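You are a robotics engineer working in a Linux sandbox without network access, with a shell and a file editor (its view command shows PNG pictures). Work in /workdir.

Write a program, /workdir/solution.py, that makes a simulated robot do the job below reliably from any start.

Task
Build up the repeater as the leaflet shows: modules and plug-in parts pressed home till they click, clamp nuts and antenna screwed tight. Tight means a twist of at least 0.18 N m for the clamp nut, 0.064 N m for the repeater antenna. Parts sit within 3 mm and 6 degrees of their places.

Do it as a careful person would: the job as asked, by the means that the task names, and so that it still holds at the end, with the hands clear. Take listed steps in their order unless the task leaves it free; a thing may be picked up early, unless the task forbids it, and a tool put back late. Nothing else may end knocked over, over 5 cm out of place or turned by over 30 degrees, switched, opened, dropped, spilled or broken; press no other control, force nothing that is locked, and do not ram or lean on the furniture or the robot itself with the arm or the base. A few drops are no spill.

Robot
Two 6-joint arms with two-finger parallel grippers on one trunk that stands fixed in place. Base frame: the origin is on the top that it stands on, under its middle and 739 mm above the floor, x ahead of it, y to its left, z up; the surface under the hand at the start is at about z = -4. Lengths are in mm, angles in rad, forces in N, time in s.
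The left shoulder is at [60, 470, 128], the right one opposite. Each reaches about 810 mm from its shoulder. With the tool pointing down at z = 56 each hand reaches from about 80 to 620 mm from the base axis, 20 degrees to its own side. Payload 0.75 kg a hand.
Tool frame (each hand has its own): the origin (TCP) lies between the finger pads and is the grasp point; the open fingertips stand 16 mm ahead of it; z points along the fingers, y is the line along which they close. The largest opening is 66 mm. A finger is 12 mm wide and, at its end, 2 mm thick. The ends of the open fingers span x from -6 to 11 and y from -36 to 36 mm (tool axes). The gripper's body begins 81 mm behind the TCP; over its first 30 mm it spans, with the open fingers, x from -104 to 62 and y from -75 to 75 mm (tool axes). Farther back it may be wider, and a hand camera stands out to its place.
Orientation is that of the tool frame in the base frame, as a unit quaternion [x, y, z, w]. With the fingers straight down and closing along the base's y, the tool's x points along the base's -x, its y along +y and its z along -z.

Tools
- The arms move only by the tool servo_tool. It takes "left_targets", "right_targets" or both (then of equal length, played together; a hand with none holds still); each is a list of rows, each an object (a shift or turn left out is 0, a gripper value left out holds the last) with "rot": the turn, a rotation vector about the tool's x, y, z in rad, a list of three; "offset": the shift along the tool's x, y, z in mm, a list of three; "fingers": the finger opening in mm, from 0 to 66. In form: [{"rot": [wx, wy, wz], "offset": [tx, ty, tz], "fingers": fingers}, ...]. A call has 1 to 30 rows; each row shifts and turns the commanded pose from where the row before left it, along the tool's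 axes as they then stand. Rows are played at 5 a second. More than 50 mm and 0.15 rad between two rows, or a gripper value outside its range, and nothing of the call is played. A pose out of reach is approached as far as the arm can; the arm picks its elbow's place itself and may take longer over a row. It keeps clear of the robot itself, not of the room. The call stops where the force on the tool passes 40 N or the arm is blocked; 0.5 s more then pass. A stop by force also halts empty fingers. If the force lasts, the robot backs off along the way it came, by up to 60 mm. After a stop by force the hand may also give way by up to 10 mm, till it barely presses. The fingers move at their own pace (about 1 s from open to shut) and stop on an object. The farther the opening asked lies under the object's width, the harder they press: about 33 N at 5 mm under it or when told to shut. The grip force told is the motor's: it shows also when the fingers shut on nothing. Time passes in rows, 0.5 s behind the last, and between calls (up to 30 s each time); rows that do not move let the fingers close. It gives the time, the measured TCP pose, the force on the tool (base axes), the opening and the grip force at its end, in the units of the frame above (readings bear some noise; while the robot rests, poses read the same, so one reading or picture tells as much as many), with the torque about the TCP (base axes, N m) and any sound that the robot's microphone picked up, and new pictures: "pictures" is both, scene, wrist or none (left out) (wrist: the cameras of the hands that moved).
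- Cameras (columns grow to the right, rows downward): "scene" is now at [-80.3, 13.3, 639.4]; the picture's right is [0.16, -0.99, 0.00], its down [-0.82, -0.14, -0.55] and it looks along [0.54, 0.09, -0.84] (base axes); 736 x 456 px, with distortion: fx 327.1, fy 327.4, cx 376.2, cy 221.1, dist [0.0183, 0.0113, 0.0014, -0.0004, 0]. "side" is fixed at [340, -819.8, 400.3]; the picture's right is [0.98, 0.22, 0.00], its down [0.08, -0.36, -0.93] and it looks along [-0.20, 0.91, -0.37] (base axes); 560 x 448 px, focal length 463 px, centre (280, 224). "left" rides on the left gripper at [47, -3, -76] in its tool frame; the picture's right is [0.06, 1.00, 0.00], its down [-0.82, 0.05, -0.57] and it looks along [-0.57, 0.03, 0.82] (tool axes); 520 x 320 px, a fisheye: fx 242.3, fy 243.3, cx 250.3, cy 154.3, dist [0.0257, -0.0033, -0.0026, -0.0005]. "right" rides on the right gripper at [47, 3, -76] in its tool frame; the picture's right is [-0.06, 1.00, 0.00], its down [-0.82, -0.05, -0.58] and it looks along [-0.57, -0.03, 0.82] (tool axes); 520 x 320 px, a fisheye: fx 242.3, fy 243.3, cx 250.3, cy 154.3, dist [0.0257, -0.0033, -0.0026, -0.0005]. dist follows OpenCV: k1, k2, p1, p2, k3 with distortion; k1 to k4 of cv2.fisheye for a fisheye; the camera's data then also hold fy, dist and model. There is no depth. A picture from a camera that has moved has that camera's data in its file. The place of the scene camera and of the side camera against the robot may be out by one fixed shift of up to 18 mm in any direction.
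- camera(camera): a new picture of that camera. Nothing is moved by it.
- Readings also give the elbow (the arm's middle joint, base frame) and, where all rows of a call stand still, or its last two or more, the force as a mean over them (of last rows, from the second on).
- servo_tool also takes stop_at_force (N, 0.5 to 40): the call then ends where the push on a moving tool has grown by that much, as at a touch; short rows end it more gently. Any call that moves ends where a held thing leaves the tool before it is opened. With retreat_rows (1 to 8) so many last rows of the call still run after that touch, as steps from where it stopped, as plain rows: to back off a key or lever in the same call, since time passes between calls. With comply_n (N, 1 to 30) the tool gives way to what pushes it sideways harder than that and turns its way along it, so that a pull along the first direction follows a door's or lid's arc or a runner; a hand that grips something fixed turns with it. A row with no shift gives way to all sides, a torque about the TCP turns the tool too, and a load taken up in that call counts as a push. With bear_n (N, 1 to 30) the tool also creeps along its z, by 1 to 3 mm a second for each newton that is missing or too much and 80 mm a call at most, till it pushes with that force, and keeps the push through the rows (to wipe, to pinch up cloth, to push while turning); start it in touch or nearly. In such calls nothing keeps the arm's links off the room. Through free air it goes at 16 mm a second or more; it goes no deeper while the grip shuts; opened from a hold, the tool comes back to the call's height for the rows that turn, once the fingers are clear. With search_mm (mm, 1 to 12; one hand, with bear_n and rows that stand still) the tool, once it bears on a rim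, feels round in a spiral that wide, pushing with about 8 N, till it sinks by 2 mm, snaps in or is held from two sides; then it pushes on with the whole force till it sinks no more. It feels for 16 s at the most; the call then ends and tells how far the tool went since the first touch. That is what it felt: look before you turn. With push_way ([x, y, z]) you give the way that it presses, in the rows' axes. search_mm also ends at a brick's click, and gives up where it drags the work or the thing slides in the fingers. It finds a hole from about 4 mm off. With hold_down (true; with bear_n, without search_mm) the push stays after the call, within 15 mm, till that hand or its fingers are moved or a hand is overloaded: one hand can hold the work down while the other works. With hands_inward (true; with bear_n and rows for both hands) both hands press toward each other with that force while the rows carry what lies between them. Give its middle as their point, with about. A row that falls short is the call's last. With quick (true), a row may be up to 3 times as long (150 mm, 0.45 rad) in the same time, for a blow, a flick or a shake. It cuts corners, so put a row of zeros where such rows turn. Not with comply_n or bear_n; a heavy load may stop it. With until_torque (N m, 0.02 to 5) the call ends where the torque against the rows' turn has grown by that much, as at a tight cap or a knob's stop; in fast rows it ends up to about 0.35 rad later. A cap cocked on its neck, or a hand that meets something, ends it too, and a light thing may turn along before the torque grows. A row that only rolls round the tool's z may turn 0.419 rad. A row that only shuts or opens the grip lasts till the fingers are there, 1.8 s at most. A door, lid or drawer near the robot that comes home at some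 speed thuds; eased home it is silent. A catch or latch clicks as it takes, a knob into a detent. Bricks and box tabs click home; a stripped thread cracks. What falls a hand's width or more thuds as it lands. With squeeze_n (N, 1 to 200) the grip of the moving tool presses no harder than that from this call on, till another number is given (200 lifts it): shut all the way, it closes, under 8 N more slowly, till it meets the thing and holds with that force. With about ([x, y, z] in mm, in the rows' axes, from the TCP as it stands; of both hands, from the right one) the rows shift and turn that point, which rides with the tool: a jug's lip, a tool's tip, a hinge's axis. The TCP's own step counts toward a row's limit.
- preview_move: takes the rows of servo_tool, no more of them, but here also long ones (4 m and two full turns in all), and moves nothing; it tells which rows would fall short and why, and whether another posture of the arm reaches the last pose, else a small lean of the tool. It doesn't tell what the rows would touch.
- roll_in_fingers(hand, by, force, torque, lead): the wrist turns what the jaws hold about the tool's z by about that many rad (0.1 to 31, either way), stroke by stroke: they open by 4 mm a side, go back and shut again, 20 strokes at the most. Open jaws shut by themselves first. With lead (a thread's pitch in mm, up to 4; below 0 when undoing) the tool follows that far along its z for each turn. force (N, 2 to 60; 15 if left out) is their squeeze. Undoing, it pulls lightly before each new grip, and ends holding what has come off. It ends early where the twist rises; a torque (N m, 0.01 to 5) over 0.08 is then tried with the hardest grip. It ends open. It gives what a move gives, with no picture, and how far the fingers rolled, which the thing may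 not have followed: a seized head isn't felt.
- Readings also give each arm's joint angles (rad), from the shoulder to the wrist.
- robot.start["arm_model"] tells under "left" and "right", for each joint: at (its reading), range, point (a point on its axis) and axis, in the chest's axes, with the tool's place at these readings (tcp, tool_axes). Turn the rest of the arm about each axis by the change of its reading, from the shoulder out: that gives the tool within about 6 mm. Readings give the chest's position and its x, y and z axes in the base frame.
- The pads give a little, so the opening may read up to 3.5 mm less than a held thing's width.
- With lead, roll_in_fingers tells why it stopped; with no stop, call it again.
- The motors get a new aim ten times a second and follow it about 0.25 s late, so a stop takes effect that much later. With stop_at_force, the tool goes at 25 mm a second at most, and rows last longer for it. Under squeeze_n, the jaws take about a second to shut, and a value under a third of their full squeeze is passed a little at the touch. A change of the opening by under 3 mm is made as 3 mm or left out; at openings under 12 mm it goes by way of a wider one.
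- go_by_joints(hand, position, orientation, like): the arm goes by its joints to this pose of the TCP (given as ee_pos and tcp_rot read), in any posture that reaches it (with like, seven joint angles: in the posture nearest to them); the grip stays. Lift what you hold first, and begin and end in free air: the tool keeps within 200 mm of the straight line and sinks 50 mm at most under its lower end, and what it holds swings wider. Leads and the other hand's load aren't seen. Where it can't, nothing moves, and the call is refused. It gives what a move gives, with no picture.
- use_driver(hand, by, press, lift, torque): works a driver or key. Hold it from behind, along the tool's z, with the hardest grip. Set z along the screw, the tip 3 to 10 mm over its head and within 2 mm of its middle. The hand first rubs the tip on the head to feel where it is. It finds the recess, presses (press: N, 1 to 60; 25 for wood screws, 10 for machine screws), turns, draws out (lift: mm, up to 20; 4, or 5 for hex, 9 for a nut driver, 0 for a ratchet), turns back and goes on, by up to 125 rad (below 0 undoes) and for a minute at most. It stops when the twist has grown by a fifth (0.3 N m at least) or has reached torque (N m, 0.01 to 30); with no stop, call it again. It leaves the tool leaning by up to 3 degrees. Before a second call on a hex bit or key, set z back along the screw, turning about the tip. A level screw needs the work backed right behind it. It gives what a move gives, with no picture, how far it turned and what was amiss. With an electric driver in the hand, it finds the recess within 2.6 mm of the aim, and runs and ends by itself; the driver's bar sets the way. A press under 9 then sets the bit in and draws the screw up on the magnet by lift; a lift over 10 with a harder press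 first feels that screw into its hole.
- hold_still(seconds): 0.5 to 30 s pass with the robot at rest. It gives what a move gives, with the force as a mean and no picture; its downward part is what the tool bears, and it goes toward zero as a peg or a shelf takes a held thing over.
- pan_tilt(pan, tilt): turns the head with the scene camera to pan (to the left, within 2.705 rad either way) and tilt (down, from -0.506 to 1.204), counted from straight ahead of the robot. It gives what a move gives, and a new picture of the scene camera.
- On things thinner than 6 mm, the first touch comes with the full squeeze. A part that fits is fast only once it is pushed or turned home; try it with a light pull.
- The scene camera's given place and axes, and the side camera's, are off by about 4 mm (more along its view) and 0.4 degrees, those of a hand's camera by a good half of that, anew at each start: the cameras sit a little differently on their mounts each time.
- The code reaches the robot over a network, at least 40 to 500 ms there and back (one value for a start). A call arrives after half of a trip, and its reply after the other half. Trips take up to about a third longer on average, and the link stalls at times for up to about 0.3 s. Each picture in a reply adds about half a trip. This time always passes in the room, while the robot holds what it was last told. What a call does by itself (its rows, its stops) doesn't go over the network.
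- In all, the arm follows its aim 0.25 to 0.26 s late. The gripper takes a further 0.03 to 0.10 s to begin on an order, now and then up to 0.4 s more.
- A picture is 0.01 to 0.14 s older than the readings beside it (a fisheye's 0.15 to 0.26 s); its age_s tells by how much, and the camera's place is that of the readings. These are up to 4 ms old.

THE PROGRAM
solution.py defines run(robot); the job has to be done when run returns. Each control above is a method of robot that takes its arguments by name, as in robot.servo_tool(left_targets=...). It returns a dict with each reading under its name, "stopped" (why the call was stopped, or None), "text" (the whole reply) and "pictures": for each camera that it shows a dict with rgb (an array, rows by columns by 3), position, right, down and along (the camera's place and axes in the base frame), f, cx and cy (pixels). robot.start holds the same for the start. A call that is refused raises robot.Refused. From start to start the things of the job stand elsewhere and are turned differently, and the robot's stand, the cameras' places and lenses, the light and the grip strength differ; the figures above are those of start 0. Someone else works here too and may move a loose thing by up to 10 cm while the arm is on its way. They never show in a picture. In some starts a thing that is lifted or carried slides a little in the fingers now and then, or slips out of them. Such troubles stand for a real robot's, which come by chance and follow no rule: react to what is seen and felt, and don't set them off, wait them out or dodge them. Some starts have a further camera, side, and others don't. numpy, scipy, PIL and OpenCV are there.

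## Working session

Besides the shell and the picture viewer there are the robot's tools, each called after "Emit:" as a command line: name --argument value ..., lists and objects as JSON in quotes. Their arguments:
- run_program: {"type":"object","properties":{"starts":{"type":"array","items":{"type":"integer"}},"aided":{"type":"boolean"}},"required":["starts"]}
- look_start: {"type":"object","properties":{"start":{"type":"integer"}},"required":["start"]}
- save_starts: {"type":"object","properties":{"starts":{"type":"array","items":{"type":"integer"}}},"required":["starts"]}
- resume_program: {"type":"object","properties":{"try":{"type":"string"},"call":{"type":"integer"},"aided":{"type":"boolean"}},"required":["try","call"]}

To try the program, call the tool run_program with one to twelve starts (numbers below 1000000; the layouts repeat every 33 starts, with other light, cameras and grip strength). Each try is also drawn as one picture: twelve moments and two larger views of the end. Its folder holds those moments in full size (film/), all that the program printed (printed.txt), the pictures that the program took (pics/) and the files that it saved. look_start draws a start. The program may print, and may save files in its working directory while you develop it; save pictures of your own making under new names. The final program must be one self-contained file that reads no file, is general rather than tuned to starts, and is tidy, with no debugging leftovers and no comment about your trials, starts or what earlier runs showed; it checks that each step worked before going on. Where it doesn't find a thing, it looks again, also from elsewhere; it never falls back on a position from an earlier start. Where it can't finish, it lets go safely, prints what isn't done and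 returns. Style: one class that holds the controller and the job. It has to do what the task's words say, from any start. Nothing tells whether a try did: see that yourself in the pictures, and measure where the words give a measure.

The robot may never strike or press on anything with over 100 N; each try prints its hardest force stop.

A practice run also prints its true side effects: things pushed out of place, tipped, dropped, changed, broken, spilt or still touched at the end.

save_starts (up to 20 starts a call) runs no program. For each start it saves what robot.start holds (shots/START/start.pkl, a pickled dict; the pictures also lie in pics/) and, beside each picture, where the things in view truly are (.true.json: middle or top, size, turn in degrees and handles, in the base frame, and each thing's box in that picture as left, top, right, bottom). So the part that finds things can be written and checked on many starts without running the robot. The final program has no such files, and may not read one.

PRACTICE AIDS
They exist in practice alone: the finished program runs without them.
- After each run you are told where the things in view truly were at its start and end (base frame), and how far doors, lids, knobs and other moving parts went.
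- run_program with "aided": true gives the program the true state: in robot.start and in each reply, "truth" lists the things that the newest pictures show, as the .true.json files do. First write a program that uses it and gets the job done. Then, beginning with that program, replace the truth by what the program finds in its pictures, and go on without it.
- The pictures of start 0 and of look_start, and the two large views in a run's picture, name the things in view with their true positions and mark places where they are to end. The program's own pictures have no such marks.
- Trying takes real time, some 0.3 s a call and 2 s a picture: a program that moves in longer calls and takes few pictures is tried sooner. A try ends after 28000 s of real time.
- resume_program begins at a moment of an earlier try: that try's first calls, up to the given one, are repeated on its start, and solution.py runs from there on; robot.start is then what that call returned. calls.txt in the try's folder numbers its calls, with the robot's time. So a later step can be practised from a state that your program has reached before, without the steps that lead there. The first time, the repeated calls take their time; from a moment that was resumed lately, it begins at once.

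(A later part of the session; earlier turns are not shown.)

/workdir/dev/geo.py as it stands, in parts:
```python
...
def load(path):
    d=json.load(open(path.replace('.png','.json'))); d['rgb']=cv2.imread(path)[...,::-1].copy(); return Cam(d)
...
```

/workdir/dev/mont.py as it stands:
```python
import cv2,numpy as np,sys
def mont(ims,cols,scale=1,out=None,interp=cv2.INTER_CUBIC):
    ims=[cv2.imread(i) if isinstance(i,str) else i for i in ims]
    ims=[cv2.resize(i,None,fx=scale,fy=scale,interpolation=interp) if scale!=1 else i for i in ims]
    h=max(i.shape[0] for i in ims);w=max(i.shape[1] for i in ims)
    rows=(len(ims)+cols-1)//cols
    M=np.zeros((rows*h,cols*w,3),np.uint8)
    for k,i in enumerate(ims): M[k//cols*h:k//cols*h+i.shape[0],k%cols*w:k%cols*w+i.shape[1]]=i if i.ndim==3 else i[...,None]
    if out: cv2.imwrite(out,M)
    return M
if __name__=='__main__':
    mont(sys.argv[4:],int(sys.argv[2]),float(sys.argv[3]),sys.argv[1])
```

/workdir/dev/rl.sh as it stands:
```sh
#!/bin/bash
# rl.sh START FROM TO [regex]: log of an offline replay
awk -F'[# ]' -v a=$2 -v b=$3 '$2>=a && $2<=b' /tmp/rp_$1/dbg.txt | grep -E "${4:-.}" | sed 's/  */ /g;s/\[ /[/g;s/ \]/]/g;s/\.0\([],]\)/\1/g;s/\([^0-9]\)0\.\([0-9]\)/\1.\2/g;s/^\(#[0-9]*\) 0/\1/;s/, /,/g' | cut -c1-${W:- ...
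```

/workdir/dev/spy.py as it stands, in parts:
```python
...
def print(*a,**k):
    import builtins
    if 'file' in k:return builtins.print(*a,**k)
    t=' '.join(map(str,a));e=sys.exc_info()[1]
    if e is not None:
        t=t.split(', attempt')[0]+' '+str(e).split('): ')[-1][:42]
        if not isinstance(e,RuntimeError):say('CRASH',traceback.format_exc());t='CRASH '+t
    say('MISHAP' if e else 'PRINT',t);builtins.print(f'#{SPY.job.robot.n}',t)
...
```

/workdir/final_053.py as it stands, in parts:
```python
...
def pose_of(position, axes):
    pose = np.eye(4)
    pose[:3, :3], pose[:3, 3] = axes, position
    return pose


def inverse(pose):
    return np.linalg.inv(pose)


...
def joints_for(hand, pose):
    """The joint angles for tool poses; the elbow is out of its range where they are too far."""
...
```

```bash
cd /workdir/runs; grep -n go_by_joints 053_start553/calls.txt | tr '\n' ';' | cut -c1-1500; echo; ls 053_start553/pics | grep png | tr '\n' ' ' | sed 's/.png//g;s/right/r/g;s/left/l/g' | cut -c1-2000; echo; cat ../dev/mz.py
```

```text
1:1 1.7 s go_by_joints;3:3 8.5 s go_by_joints;258:258 668.1 s go_by_joints;264:264 674.5 s go_by_joints;284:284 705.3 s go_by_joints;298:298 741.5 s go_by_joints;307:307 762.5 s go_by_joints;368:368 910.0 s go_by_joints;379:379 925.5 s go_by_joints;412:412 986.5 s go_by_joints;700:700 1747.2 s go_by_joints;781:781 1936.5 s go_by_joints;787:787 1944.2 s go_by_joints;

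000_l 000_r 000_scene 000_side 008_scene 009_r 011_r 013_r 014_r 016_r 022_l 025_l 026_l 028_l 029_l 031_l 032_l 034_l 036_l 041_l 043_l 050_l 055_l 058_l 060_l 063_l 069_l 075_l 079_l 090_l 091_l 093_l 097_l 099_l 100_l 103_l 108_l 117_l 119_l 121_l 125_l 128_l 136_l 140_l 143_l 144_l 147_l 151_l 161_l 163_l 165_l 170_l 171_l 179_l 183_l 185_l 186_l 190_l 194_l 202_l 203_l 207_l 208_l 210_l 213_l 217_l 229_r 230_r 234_l 238_l 240_l 242_l 245_l 249_l 251_l 326_l 331_r 332_r 333_r 338_r 339_r 340_r 345_r 356_l 357_l 358_l 362_r 366_r 369_r 370_r 373_r 377_r 378_r 447_r 448_r 449_r 453_r 455_r 465_l 470_l 471_l 472_l 475_l 480_l 483_l 486_l 492_l 494_l 498_l 500_l 506_l 510_l 512_l 513_l 516_l 522_l 524_l 527_l 534_l 535_l 539_l 540_l 541_l 544_l 550_l 551_l 552_l 556_l 558_l 565_l 569_l 570_l 572_l 575_l 581_l 585_r 589_l 593_l 594_l 596_l 599_l 604_l 607_r 608_r 609_r 613_r 614_r 623_scene 624_r 625_r 626_r 627_r 628_r 631_l 632_l 634_l 635_l 636_l 641_r 643_r 647_r 648_r 657_l 661_l 662_l 663_l 666_l 672_l 677_l 681_r 685_l 689_l 690_l 691_l 694_l 699_l 705_l 709_r 711_r 712_r 716_r 717_r 718_r 721_r 726_r 727_r 728_r 739_r 740_r 741_r 744_r 750_r 751_r 753_r 757_r 758_r 759_r 763_r 768_r 770_r 773_r 774_r 778_r 780_r 781_r 784_r 789_r 795_r 797_r 799_r 801_r 805_r 806_r 807_r 811_r 814_r 817_r 821_r 822_r 868_r 

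# mz.py cols scale x0 y0 w h RUN:n,n.. : zoomed montage
import sys,glob,cv2,numpy as np
from mont import mont
T=[];s=float(sys.argv[2]);x,y,w,h=map(int,sys.argv[3:7])
for a in sys.argv[7:]:
  r,ns=a.split(':')
  for n in ns.split(','):
    im=cv2.imread(glob.glob(f'/workdir/runs/{r}/pics/{int(n):03d}_*.png')[0])[y:y+h,x:x+w];im=cv2.resize(im,None,fx=s,fy=s,interpolation=cv2.INTER_AREA if s<1 else cv2.INTER_CUBIC)
    im=np.uint8(255*(im/255)**.6);cv2.putText(im,r[-3:]+':'+n,(3,14),0,.5,(0,255,255),1);T.append(im)
mont(T,int(sys.argv[1]),out='/workdir/v/a.png')
```

Emit:
save_starts --starts '[553]'

```text
shots/553: start.pkl, pics/000_scene.true.json, pics/000_right.true.json, pics/000_left.true.json, pics/000_side.true.json
```

```bash
cd /workdir/dev; python mz.py 4 0.67 0 0 520 320 053_start553:331,332,333,338,339,340,345,356,357,358,362,366
```

```text
(no output)
```

View /workdir/v/a.png

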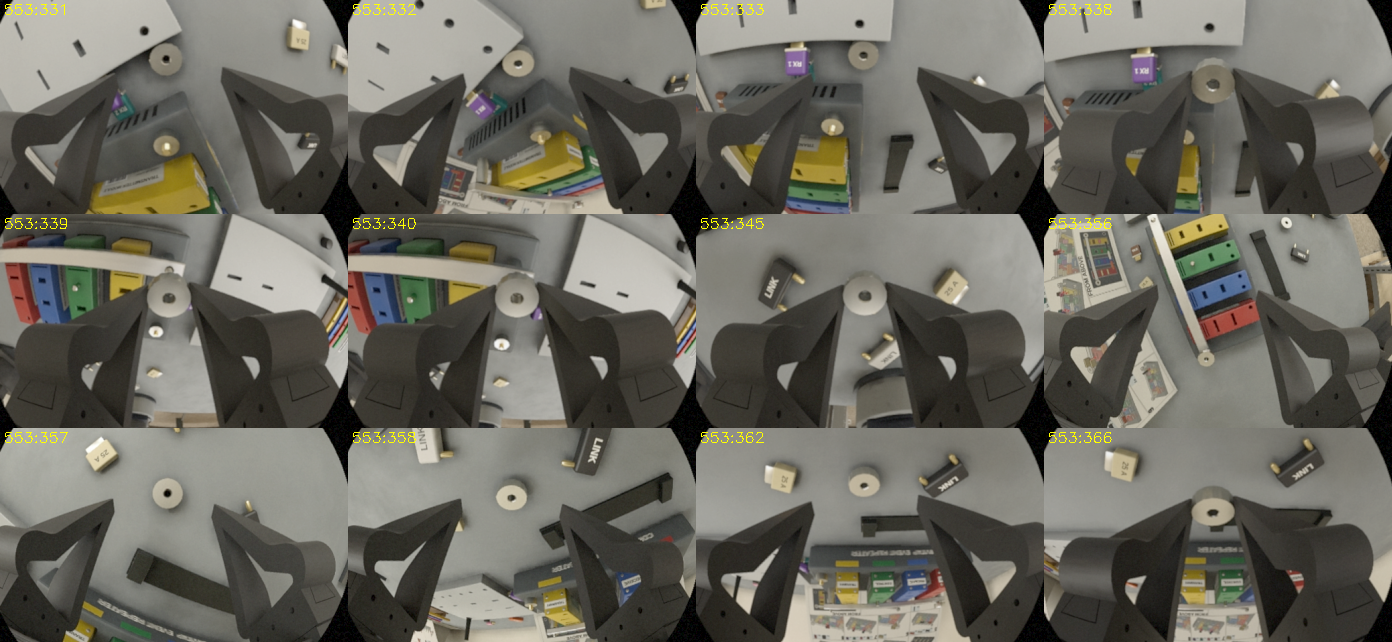

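```bash
cd /workdir/dev; timeout 550 python rp.py 053_start553 345 >/dev/null 2>/tmp/err; tail -3 /tmp/err; W=220 ./rl.sh 553 333 345 . | tail -30; sed -n 330,346p ../runs/053_start553/calls.txt | tr '\n' ';'; cat ../src/p4_things.py | sed -n 28,60p; grep -n "def stretch" -A6 ../src/p2_arm.py
```

```text
330 828.6 s servo_tool;331 831.5 s servo_tool;332 832.5 s servo_tool;333 833.8 s servo_tool;334 834.8 s servo_tool;335 838.8 s servo_tool;336 839.8 s servo_tool;337 841.1 s servo_tool;338 844.3 s servo_tool;339 845.4 s servo_tool;340 846.8 s servo_tool;341 851.7 s servo_tool;342 852.9 s servo_tool;343 856.1 s servo_tool;344 857.1 s servo_tool;345 858.4 s servo_tool;346 862.4 s servo_tool;                 solid(SOCKET - (2.5, 2.5, 0), SOCKET + (2.5, 2.5, 9)), solid((-136, -75, 0), (136, 75, BAY_FLOOR - 0.5)))


def tray_model():
    pieces = [oblong(TRAY_AT, 240, 209.8, "light"), solid(TRAY_AT - (120, 105, 18), TRAY_AT + (120, 105, 0))]
    pieces += [disc(TRAY_AT + (x + dx, -80.1, 0), 6.7, "dark") for x in (-90, -30, 30) for dx in (-17, 17)]
    pieces += [oblong(TRAY_AT + (x, -27, 0), 14.1, 7, "dark") for x in (-90, -30, 30, 90)]
    return model(*pieces, *(oblong(TRAY_AT + (x, 26, 0), 22.2, 5, "dark") for x in (-90, -30)))


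def fingers_model(width):
    """The edges of the fingers that their own camera sees against what lies behind."""
    edges = []
    for ends in ([(14.84, 15, -14), (8.58, 2.53, 16.37)], [(8.58, 0, 16.37), (-1.09, 0, 16.38)],
                 [(-1.09, 0, 16.38), (-17.57, 4.48, -30)]):
        ends = np.array(ends) + width / 2 * EY
        edges += [strokes(*pair, 0 * EX, 0 * EX, "dark", spacing=1.5) for pair in (ends, ends[::-1] * (1, -1, 1))]
    return Record(edges=np.vstack(edges), screens=[], mirrors=())


CHASSIS, TRAY = chassis_model(), tray_model()
BAR_PAD = model(solid((-88, -16, -BAR_REST), (88, 16, -1)))
TABLE = model(solid((-1500, -1500, -100), (1500, 1500, 0)))
ROOM = model(solid((-800, -900, 0), (-600, 500, 900)), solid((-800, 362, 0), (1500, 600, 900)))
OTHER_KIT = model(solid((485, -48, 0), (730, 92, 22)), solid((485, -85, 15), (730, 115, 50)),
                  solid((640, -90, 0), (730, 110, 90)), solid((715, -150, 0), (1400, 400, 330)))
LEAFLET = model(solid((-215, 0, -120), (215, 300, 0)))
LEAFLET_AT = shift(0, 152, 0) @ turn("x", 56 * DEG)
STAND = model(solid((-50, -50, 0), (50, 50, 60)), solid((-25, -58, 0), (25, 58, 45)), solid((-58, -25, 0), (58, 25, 45)),
              solid((-200, -30, 0), (28, 30, 200)), solid((-250, -60, 200), (0, 60, 720)),
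              *(solid((-200, y - 106, -20), (60, y + 106, 80)) for y in (-470, 470)))
ARM_BASE = model(*(solid((-x, -y, -20), (x, y, z)) for x, y, z in ((104, 43, 80), (43, 104, 80), (58, 24, 200), (24, 58, 200))))
ARM_BASES = [(ARM_BASE, shift(*shoulder[:2]) @ turn("z", angle)) for shoulder in SHOULDERS.values() for angle in (0, np.pi / 4)]
62:def stretch(joints):
63-    return np.maximum(STRETCHED - joints[..., 2], 0)
64-
65-
66-def rows_for(change):
67-    """How many rows a change of the joint angles takes."""
68-    change = abs(change)
```

```bash
cd /workdir/dev; tail -5 /tmp/rp_553/dbg.txt | cut -c1-200; cat ../src/p2_arm.py | sed -n 1,127p; cat ../runs/053_start553/pics/340_right.json | head -c 600
```

```text
#183 0 SEARCH transmitter module [-320.   61.   60.] .93*
#185 0  register True [0.16, 0.96, 0.88, 0.85, 0.46] [46.0, 47.0, 58.0, 98.0, 84.0] [0.2 0.1 0.  0.  0.  0. ] [-0.4 -0.1  0.1  0.3 -0.   0. ]
#185 0  inspect transmitter module left 0.02 False [-334.   71.   30.] [-0. -0.  1.] [0.06]
#185 0 CALL survey
#186 0 DIVERGED scene left

# ---------------------------------------------------------------- the arms

SHOULDERS = {"left": np.array([60, 470, 128.0]), "right": np.array([60, -470, 128.0])}
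HANDS = list(SHOULDERS)
ELBOW_OFFSET, UPPER_ARM, FOREARM, HAND_LENGTH = 59.55, 300.0, 300.0, 199.75
JOINTS_LOW = np.array([-2.2, -1.5, 0.42, -2.95, 0.3, -2.97])
JOINTS_HIGH = np.array([2.2, 1.17, 2.85, 2.95, 2.15, 2.97])
# With the elbow straighter than this, the hand may truly be far from where it is read.
STRETCHED = 0.7
PARKED = np.array([0, -0.85, 1.9, 0, 1.7, 0])
STIFFNESS = np.array([100, 245, 335, 91, 205, 20]) * 1e3
# A joint trails its aim by this much, and by a share of its sag.
FRICTION, FRICTION_SHARE = np.array([2.2, 3.3, 3.2, 1.5, 2.7, 2.5]) * 1e-3, 0.53


def arm_frames(hand, joints):
    """The poses of the upper arm, the forearm and the tool."""
    q = np.moveaxis(joints, -1, 0)
    upper = shift(*SHOULDERS[hand]) @ turn("z", q[0]) @ turn("y", q[1])
    fore = upper @ shift(ELBOW_OFFSET, 0, UPPER_ARM) @ turn("y", q[2] - np.pi / 2)
    wrist = fore @ shift(FOREARM) @ turn("x", q[3]) @ turn("y", q[4]) @ turn("x", q[5])
    return upper, fore, wrist @ shift(HAND_LENGTH) @ turn("y", np.pi / 2)


def tool_at(hand, joints):
    return arm_frames(hand, joints)[2]


def joints_for(hand, pose):
    """The joint angles for tool poses; the elbow is out of its range where they are too far."""
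    axes = (pose @ turn("y", -np.pi / 2))[..., :3, :3]
    wrist = pose[..., :3, 3] - HAND_LENGTH * axes[..., 0] - SHOULDERS[hand]
    out, up, span, link = norm(wrist[..., :2]), wrist[..., 2], norm(wrist), np.hypot(ELBOW_OFFSET, UPPER_ARM)
    lean = np.arctan2(out, up) - np.arccos(np.clip((link ** 2 + span ** 2 - FOREARM ** 2) / (2 * link * span), -1, 1))
    bend = np.arctan2(out - link * np.sin(lean), up - link * np.cos(lean)) % (2 * np.pi)
    shoulder = lean - np.arctan2(ELBOW_OFFSET, UPPER_ARM)
    m = (turn("y", np.pi / 2 - bend) @ turn("z", -heading(wrist)))[..., :3, :3] @ axes
    return np.stack([heading(wrist), shoulder, bend - shoulder, np.arctan2(m[..., 1, 0], -m[..., 2, 0]),
                     np.arccos(np.clip(m[..., 0, 0], -1, 1)), np.arctan2(m[..., 0, 1], m[..., 0, 2])], -1)


def leaned(hand, pose):
    """The tool pose, leaned about the fingertips as little as brings it well within reach."""
    pivot = shift(*place(pose, FINGER_TIP)) @ turn("z", heading(pose[:3, 3] - SHOULDERS[hand]))
    poses = pivot @ turn("y", -np.arange(0, 0.4, 0.004)) @ inverse(pivot) @ pose
    return poses[np.argmax(joints_for(hand, poses)[:, 2] > STRETCHED)]


def sag_of(hand, joints, push):
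    """How far the soft joints give under the arm's weight, while the fingertips push down with a force."""
    _, fore, tool = arm_frames(hand, joints + 1e-5 * np.eye(7, 6))
    energy = 12.2 * fore[:, 2, 3] + 2660 * fore[:, 2, 0] + 580 * tool[:, 2, 2] - push * place(tool, FINGER_TIP)[:, 2]
    return (energy[6] - energy[:6]) / 1e-5 / STIFFNESS


def joint_room(joints):
    """How far the joint that is nearest to the end of its range is from it."""
    return np.minimum(joints - JOINTS_LOW, JOINTS_HIGH - joints).min(-1)


def stretch(joints):
    return np.maximum(STRETCHED - joints[..., 2], 0)


def rows_for(change):
    """How many rows a change of the joint angles takes."""
    change = abs(change)
    return np.maximum.reduce([change.sum(-1) / 0.19, change.max(-1) / 0.11, change[..., :3].sum(-1) / 0.09])


def joint_path(start, end):
    """Joint angles from start to end, without the first, in steps that make one row each."""
    return np.linspace(start, end, int(rows_for(end - start)) + 2)[1:]


# Cross-sections of a finger: z, least x, greatest x, and its inner and outer face beyond the opening.
FINGER = np.array([(-75, -25, 24, 7, 21), (-50, -25, 28, 6.5, 21), (-40, -21.5, 23, 5.5, 20),
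                   (-14, -12, 16.5, 3, 13), (16.4, -1.1, 8.6, 0, 2.3)])
HAND_CAMERA = np.array([47, 0, -76])
FINGER_TIP, PAD = np.array([3.75, 0, 16.4]), np.array([3.5, 0, 11])
# Balls (x, y, z, radius) that hold the gripper's body, its cameras and the arm's links, with room to spare.
HAND_BALLS = np.array([(x, y, -97, 24) for x in (-12, 12) for y in (-64, -32, 0, 32, 64)]
                      + [(50, 0, -89, 20), (-84, -10, -112, 34), (-84, 10, -112, 34), (-40, -22, -122, 30),
                         (-40, 22, -122, 30), (0, 0, -135, 42), (0, 0, -168, 42), (0, 0, -200, 45)])
FOREARM_BALLS = np.array([(x, 0, 0, 48) for x in range(0, 280, 45)])
UPPER_ARM_BALLS = np.array([(0, y, UPPER_ARM, 28) for y in (-20, 20)])


def finger_corners(width, levels):
    """The corners of both fingers' cross-sections, by finger, level and corner."""
    low, high, inner, outer = (np.interp(levels, FINGER[:, 0], FINGER[:, k]) for k in range(1, 5))
    return np.array([[np.c_[x, side * (width / 2 + y), levels] for x in (low, high) for y in (inner, outer)]
                     for side in (-1, 1)]).swapaxes(1, 2)


def finger_balls(width):
    corners = finger_corners(width, np.array([16.4, 12, 7, 1, -6, -14, -22, -31, -40, -50, -62, -75]))
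    points = np.concatenate([corners, corners[:, :, 1::2].mean(2, keepdims=True)], 2).reshape(-1, 3)
    return np.c_[points, (16.4 - points[:, 2]) * 0.04]


def balls_at(pose, balls):
    centres = place(pose, balls[:, :3])
    return np.concatenate([centres, 0 * centres[..., :1] + balls[:, 3:]], -1)


def clearance(balls, bodies, cap=30.0):
    """For each set of balls its least distance, up to the cap, from the (model, pose) bodies."""
    flat = balls.reshape(-1, 4)
    gaps = np.full(len(flat), cap)
    if not len(flat):
        return np.zeros(balls.shape[:-2])
    low, high = (flat[:, :3] - flat[:, 3:] - cap).T.copy(), (flat[:, :3] + flat[:, 3:] + cap).T.copy()
    least, most = low.min(1), high.max(1)
    for shape, pose in bodies:
        for box in shape.boxes:
            middle, half = place(pose, (box[0] + box[1]) / 2), (box[1] - box[0]) / 2
            reach = abs(pose[:3, :3]) @ half
            if (least > middle + reach).any() or (most < middle - reach).any():
                continue
            near = np.flatnonzero(low[2] < middle[2] + reach[2])
            for k in (0, 1):
                near = near[(low[k, near] < middle[k] + reach[k]) & (high[k, near] > middle[k] - reach[k])]
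            out = abs((flat[near, :3] - middle) @ pose[:3, :3]) - half
            gaps[near] = np.minimum(gaps[near], norm(np.maximum(out, 0)) + np.minimum(out.max(1), 0) - flat[near, 3])
    return gaps.reshape(balls.shape[:-1]).min(-1)
{"position": [453.3, -41.8, 186.9], "right": [0.1654, -0.9853, 0.043], "down": [-0.8353, -0.1168, 0.5373], "along": [-0.5243, -0.1248, -0.8424], "f": 242.3, "cx": 250.3, "cy": 154.3, "fy": 243.3, "dist": [0.0257, -0.0033, -0.0026, -0.0005], "model": "fisheye", "age_s": 0.2}
```

```bash
cd /workdir/dev; cat > q1.py <<'EOF'
import os,sys,json,glob,pickle
exec(open('/workdir/final_053.py').read())
np.set_printoptions(precision=2,suppress=True,linewidth=160)
def cam(f):
    d=json.load(open(f));return pose_of(d['position'],np.array([d['right'],d['down'],d['along']]).T)
def tool(run,n):
    f=glob.glob(f'/workdir/runs/{run}/pics/{n:03d}_*.json')[0];h=f.split('_')[-1][:-5]
    s=1 if h=='left' else -1
    M=pose_of([47,-3*s,-76],Rotation.from_matrix(np.array([[.06*s,1,0],[-.82,.05*s,-.575],[-.574,.03*s,.82]]).T).as_matrix())
    return h,cam(f)@inverse(M)
if __name__=='__main__':
    for n in map(int,sys.argv[2].split(',')):
        h,T=tool(sys.argv[1],n);print(n,h,T[:3,3],'z',T[:3,2],'x',T[:3,0],'q',joints_for(h,T))
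EOF
python q1.py 053_start553 338,339,340,345,369,370,373,377,378; sed -n 322,334p ../runs/053_start553/calls.txt | tr '\n' ';'; wc -l ../runs/053_start553/calls.txt
```

```text
338 right [289.51 -86.24  52.45] z [ 0.05 -0.02 -1.  ] x [ 0.07 -1.    0.02] q [ 1.06  0.41  1.6  -0.06  1.12 -0.56]
339 right [410.61 -50.66 132.26] z [ 0.04 -0.03 -1.  ] x [0.97 0.22 0.04] q [ 0.89  0.74  0.75 -0.05  1.64 -2.47]
340 right [410.63 -51.98 108.98] z [ 0.05 -0.03 -1.  ] x [0.97 0.23 0.04] q [ 0.89  0.73  0.85 -0.06  1.55 -2.47]
345 right [169.34  32.56  35.99] z [ 0.05 -0.   -1.  ] x [0.99 0.1  0.05] q [ 1.37  0.65  1.24 -0.05  1.24 -1.85]
369 right [413.58 -54.31 130.43] z [-0.2   0.25 -0.95] x [ 0.65 -0.69 -0.32] q [ 0.75  0.69  0.88  0.33  1.54 -1.58]
370 right [412.09 -54.79 106.9 ] z [-0.21  0.25 -0.94] x [ 0.65 -0.69 -0.33] q [ 0.75  0.7   0.95  0.33  1.48 -1.61]
373 right [412.12 -54.03  97.22] z [-0.21  0.25 -0.94] x [ 0.65 -0.68 -0.33] q [ 0.75  0.7   0.98  0.34  1.45 -1.62]
377 right [422.69 -67.66 143.29] z [-0.21  0.26 -0.94] x [ 0.65 -0.69 -0.33] q [ 0.72  0.68  0.86  0.33  1.59 -1.6 ]
378 right [412.1  -51.18 146.28] z [ 0.05 -0.03 -1.  ] x [0.9  0.44 0.03] q [ 0.89  0.75  0.7  -0.05  1.69 -2.71]
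322 813.6 s servo_tool;323 815.3 s servo_tool;324 816.5 s servo_tool;325 818.2 s servo_tool;326 819.8 s servo_tool;327 821.0 s servo_tool;328 822.2 s servo_tool;329 825.1 s servo_tool;330 828.6 s servo_tool;331 831.5 s servo_tool;332 832.5 s servo_tool;333 833.8 s servo_tool;334 834.8 s servo_tool;807 ../runs/053_start553/calls.txt
```

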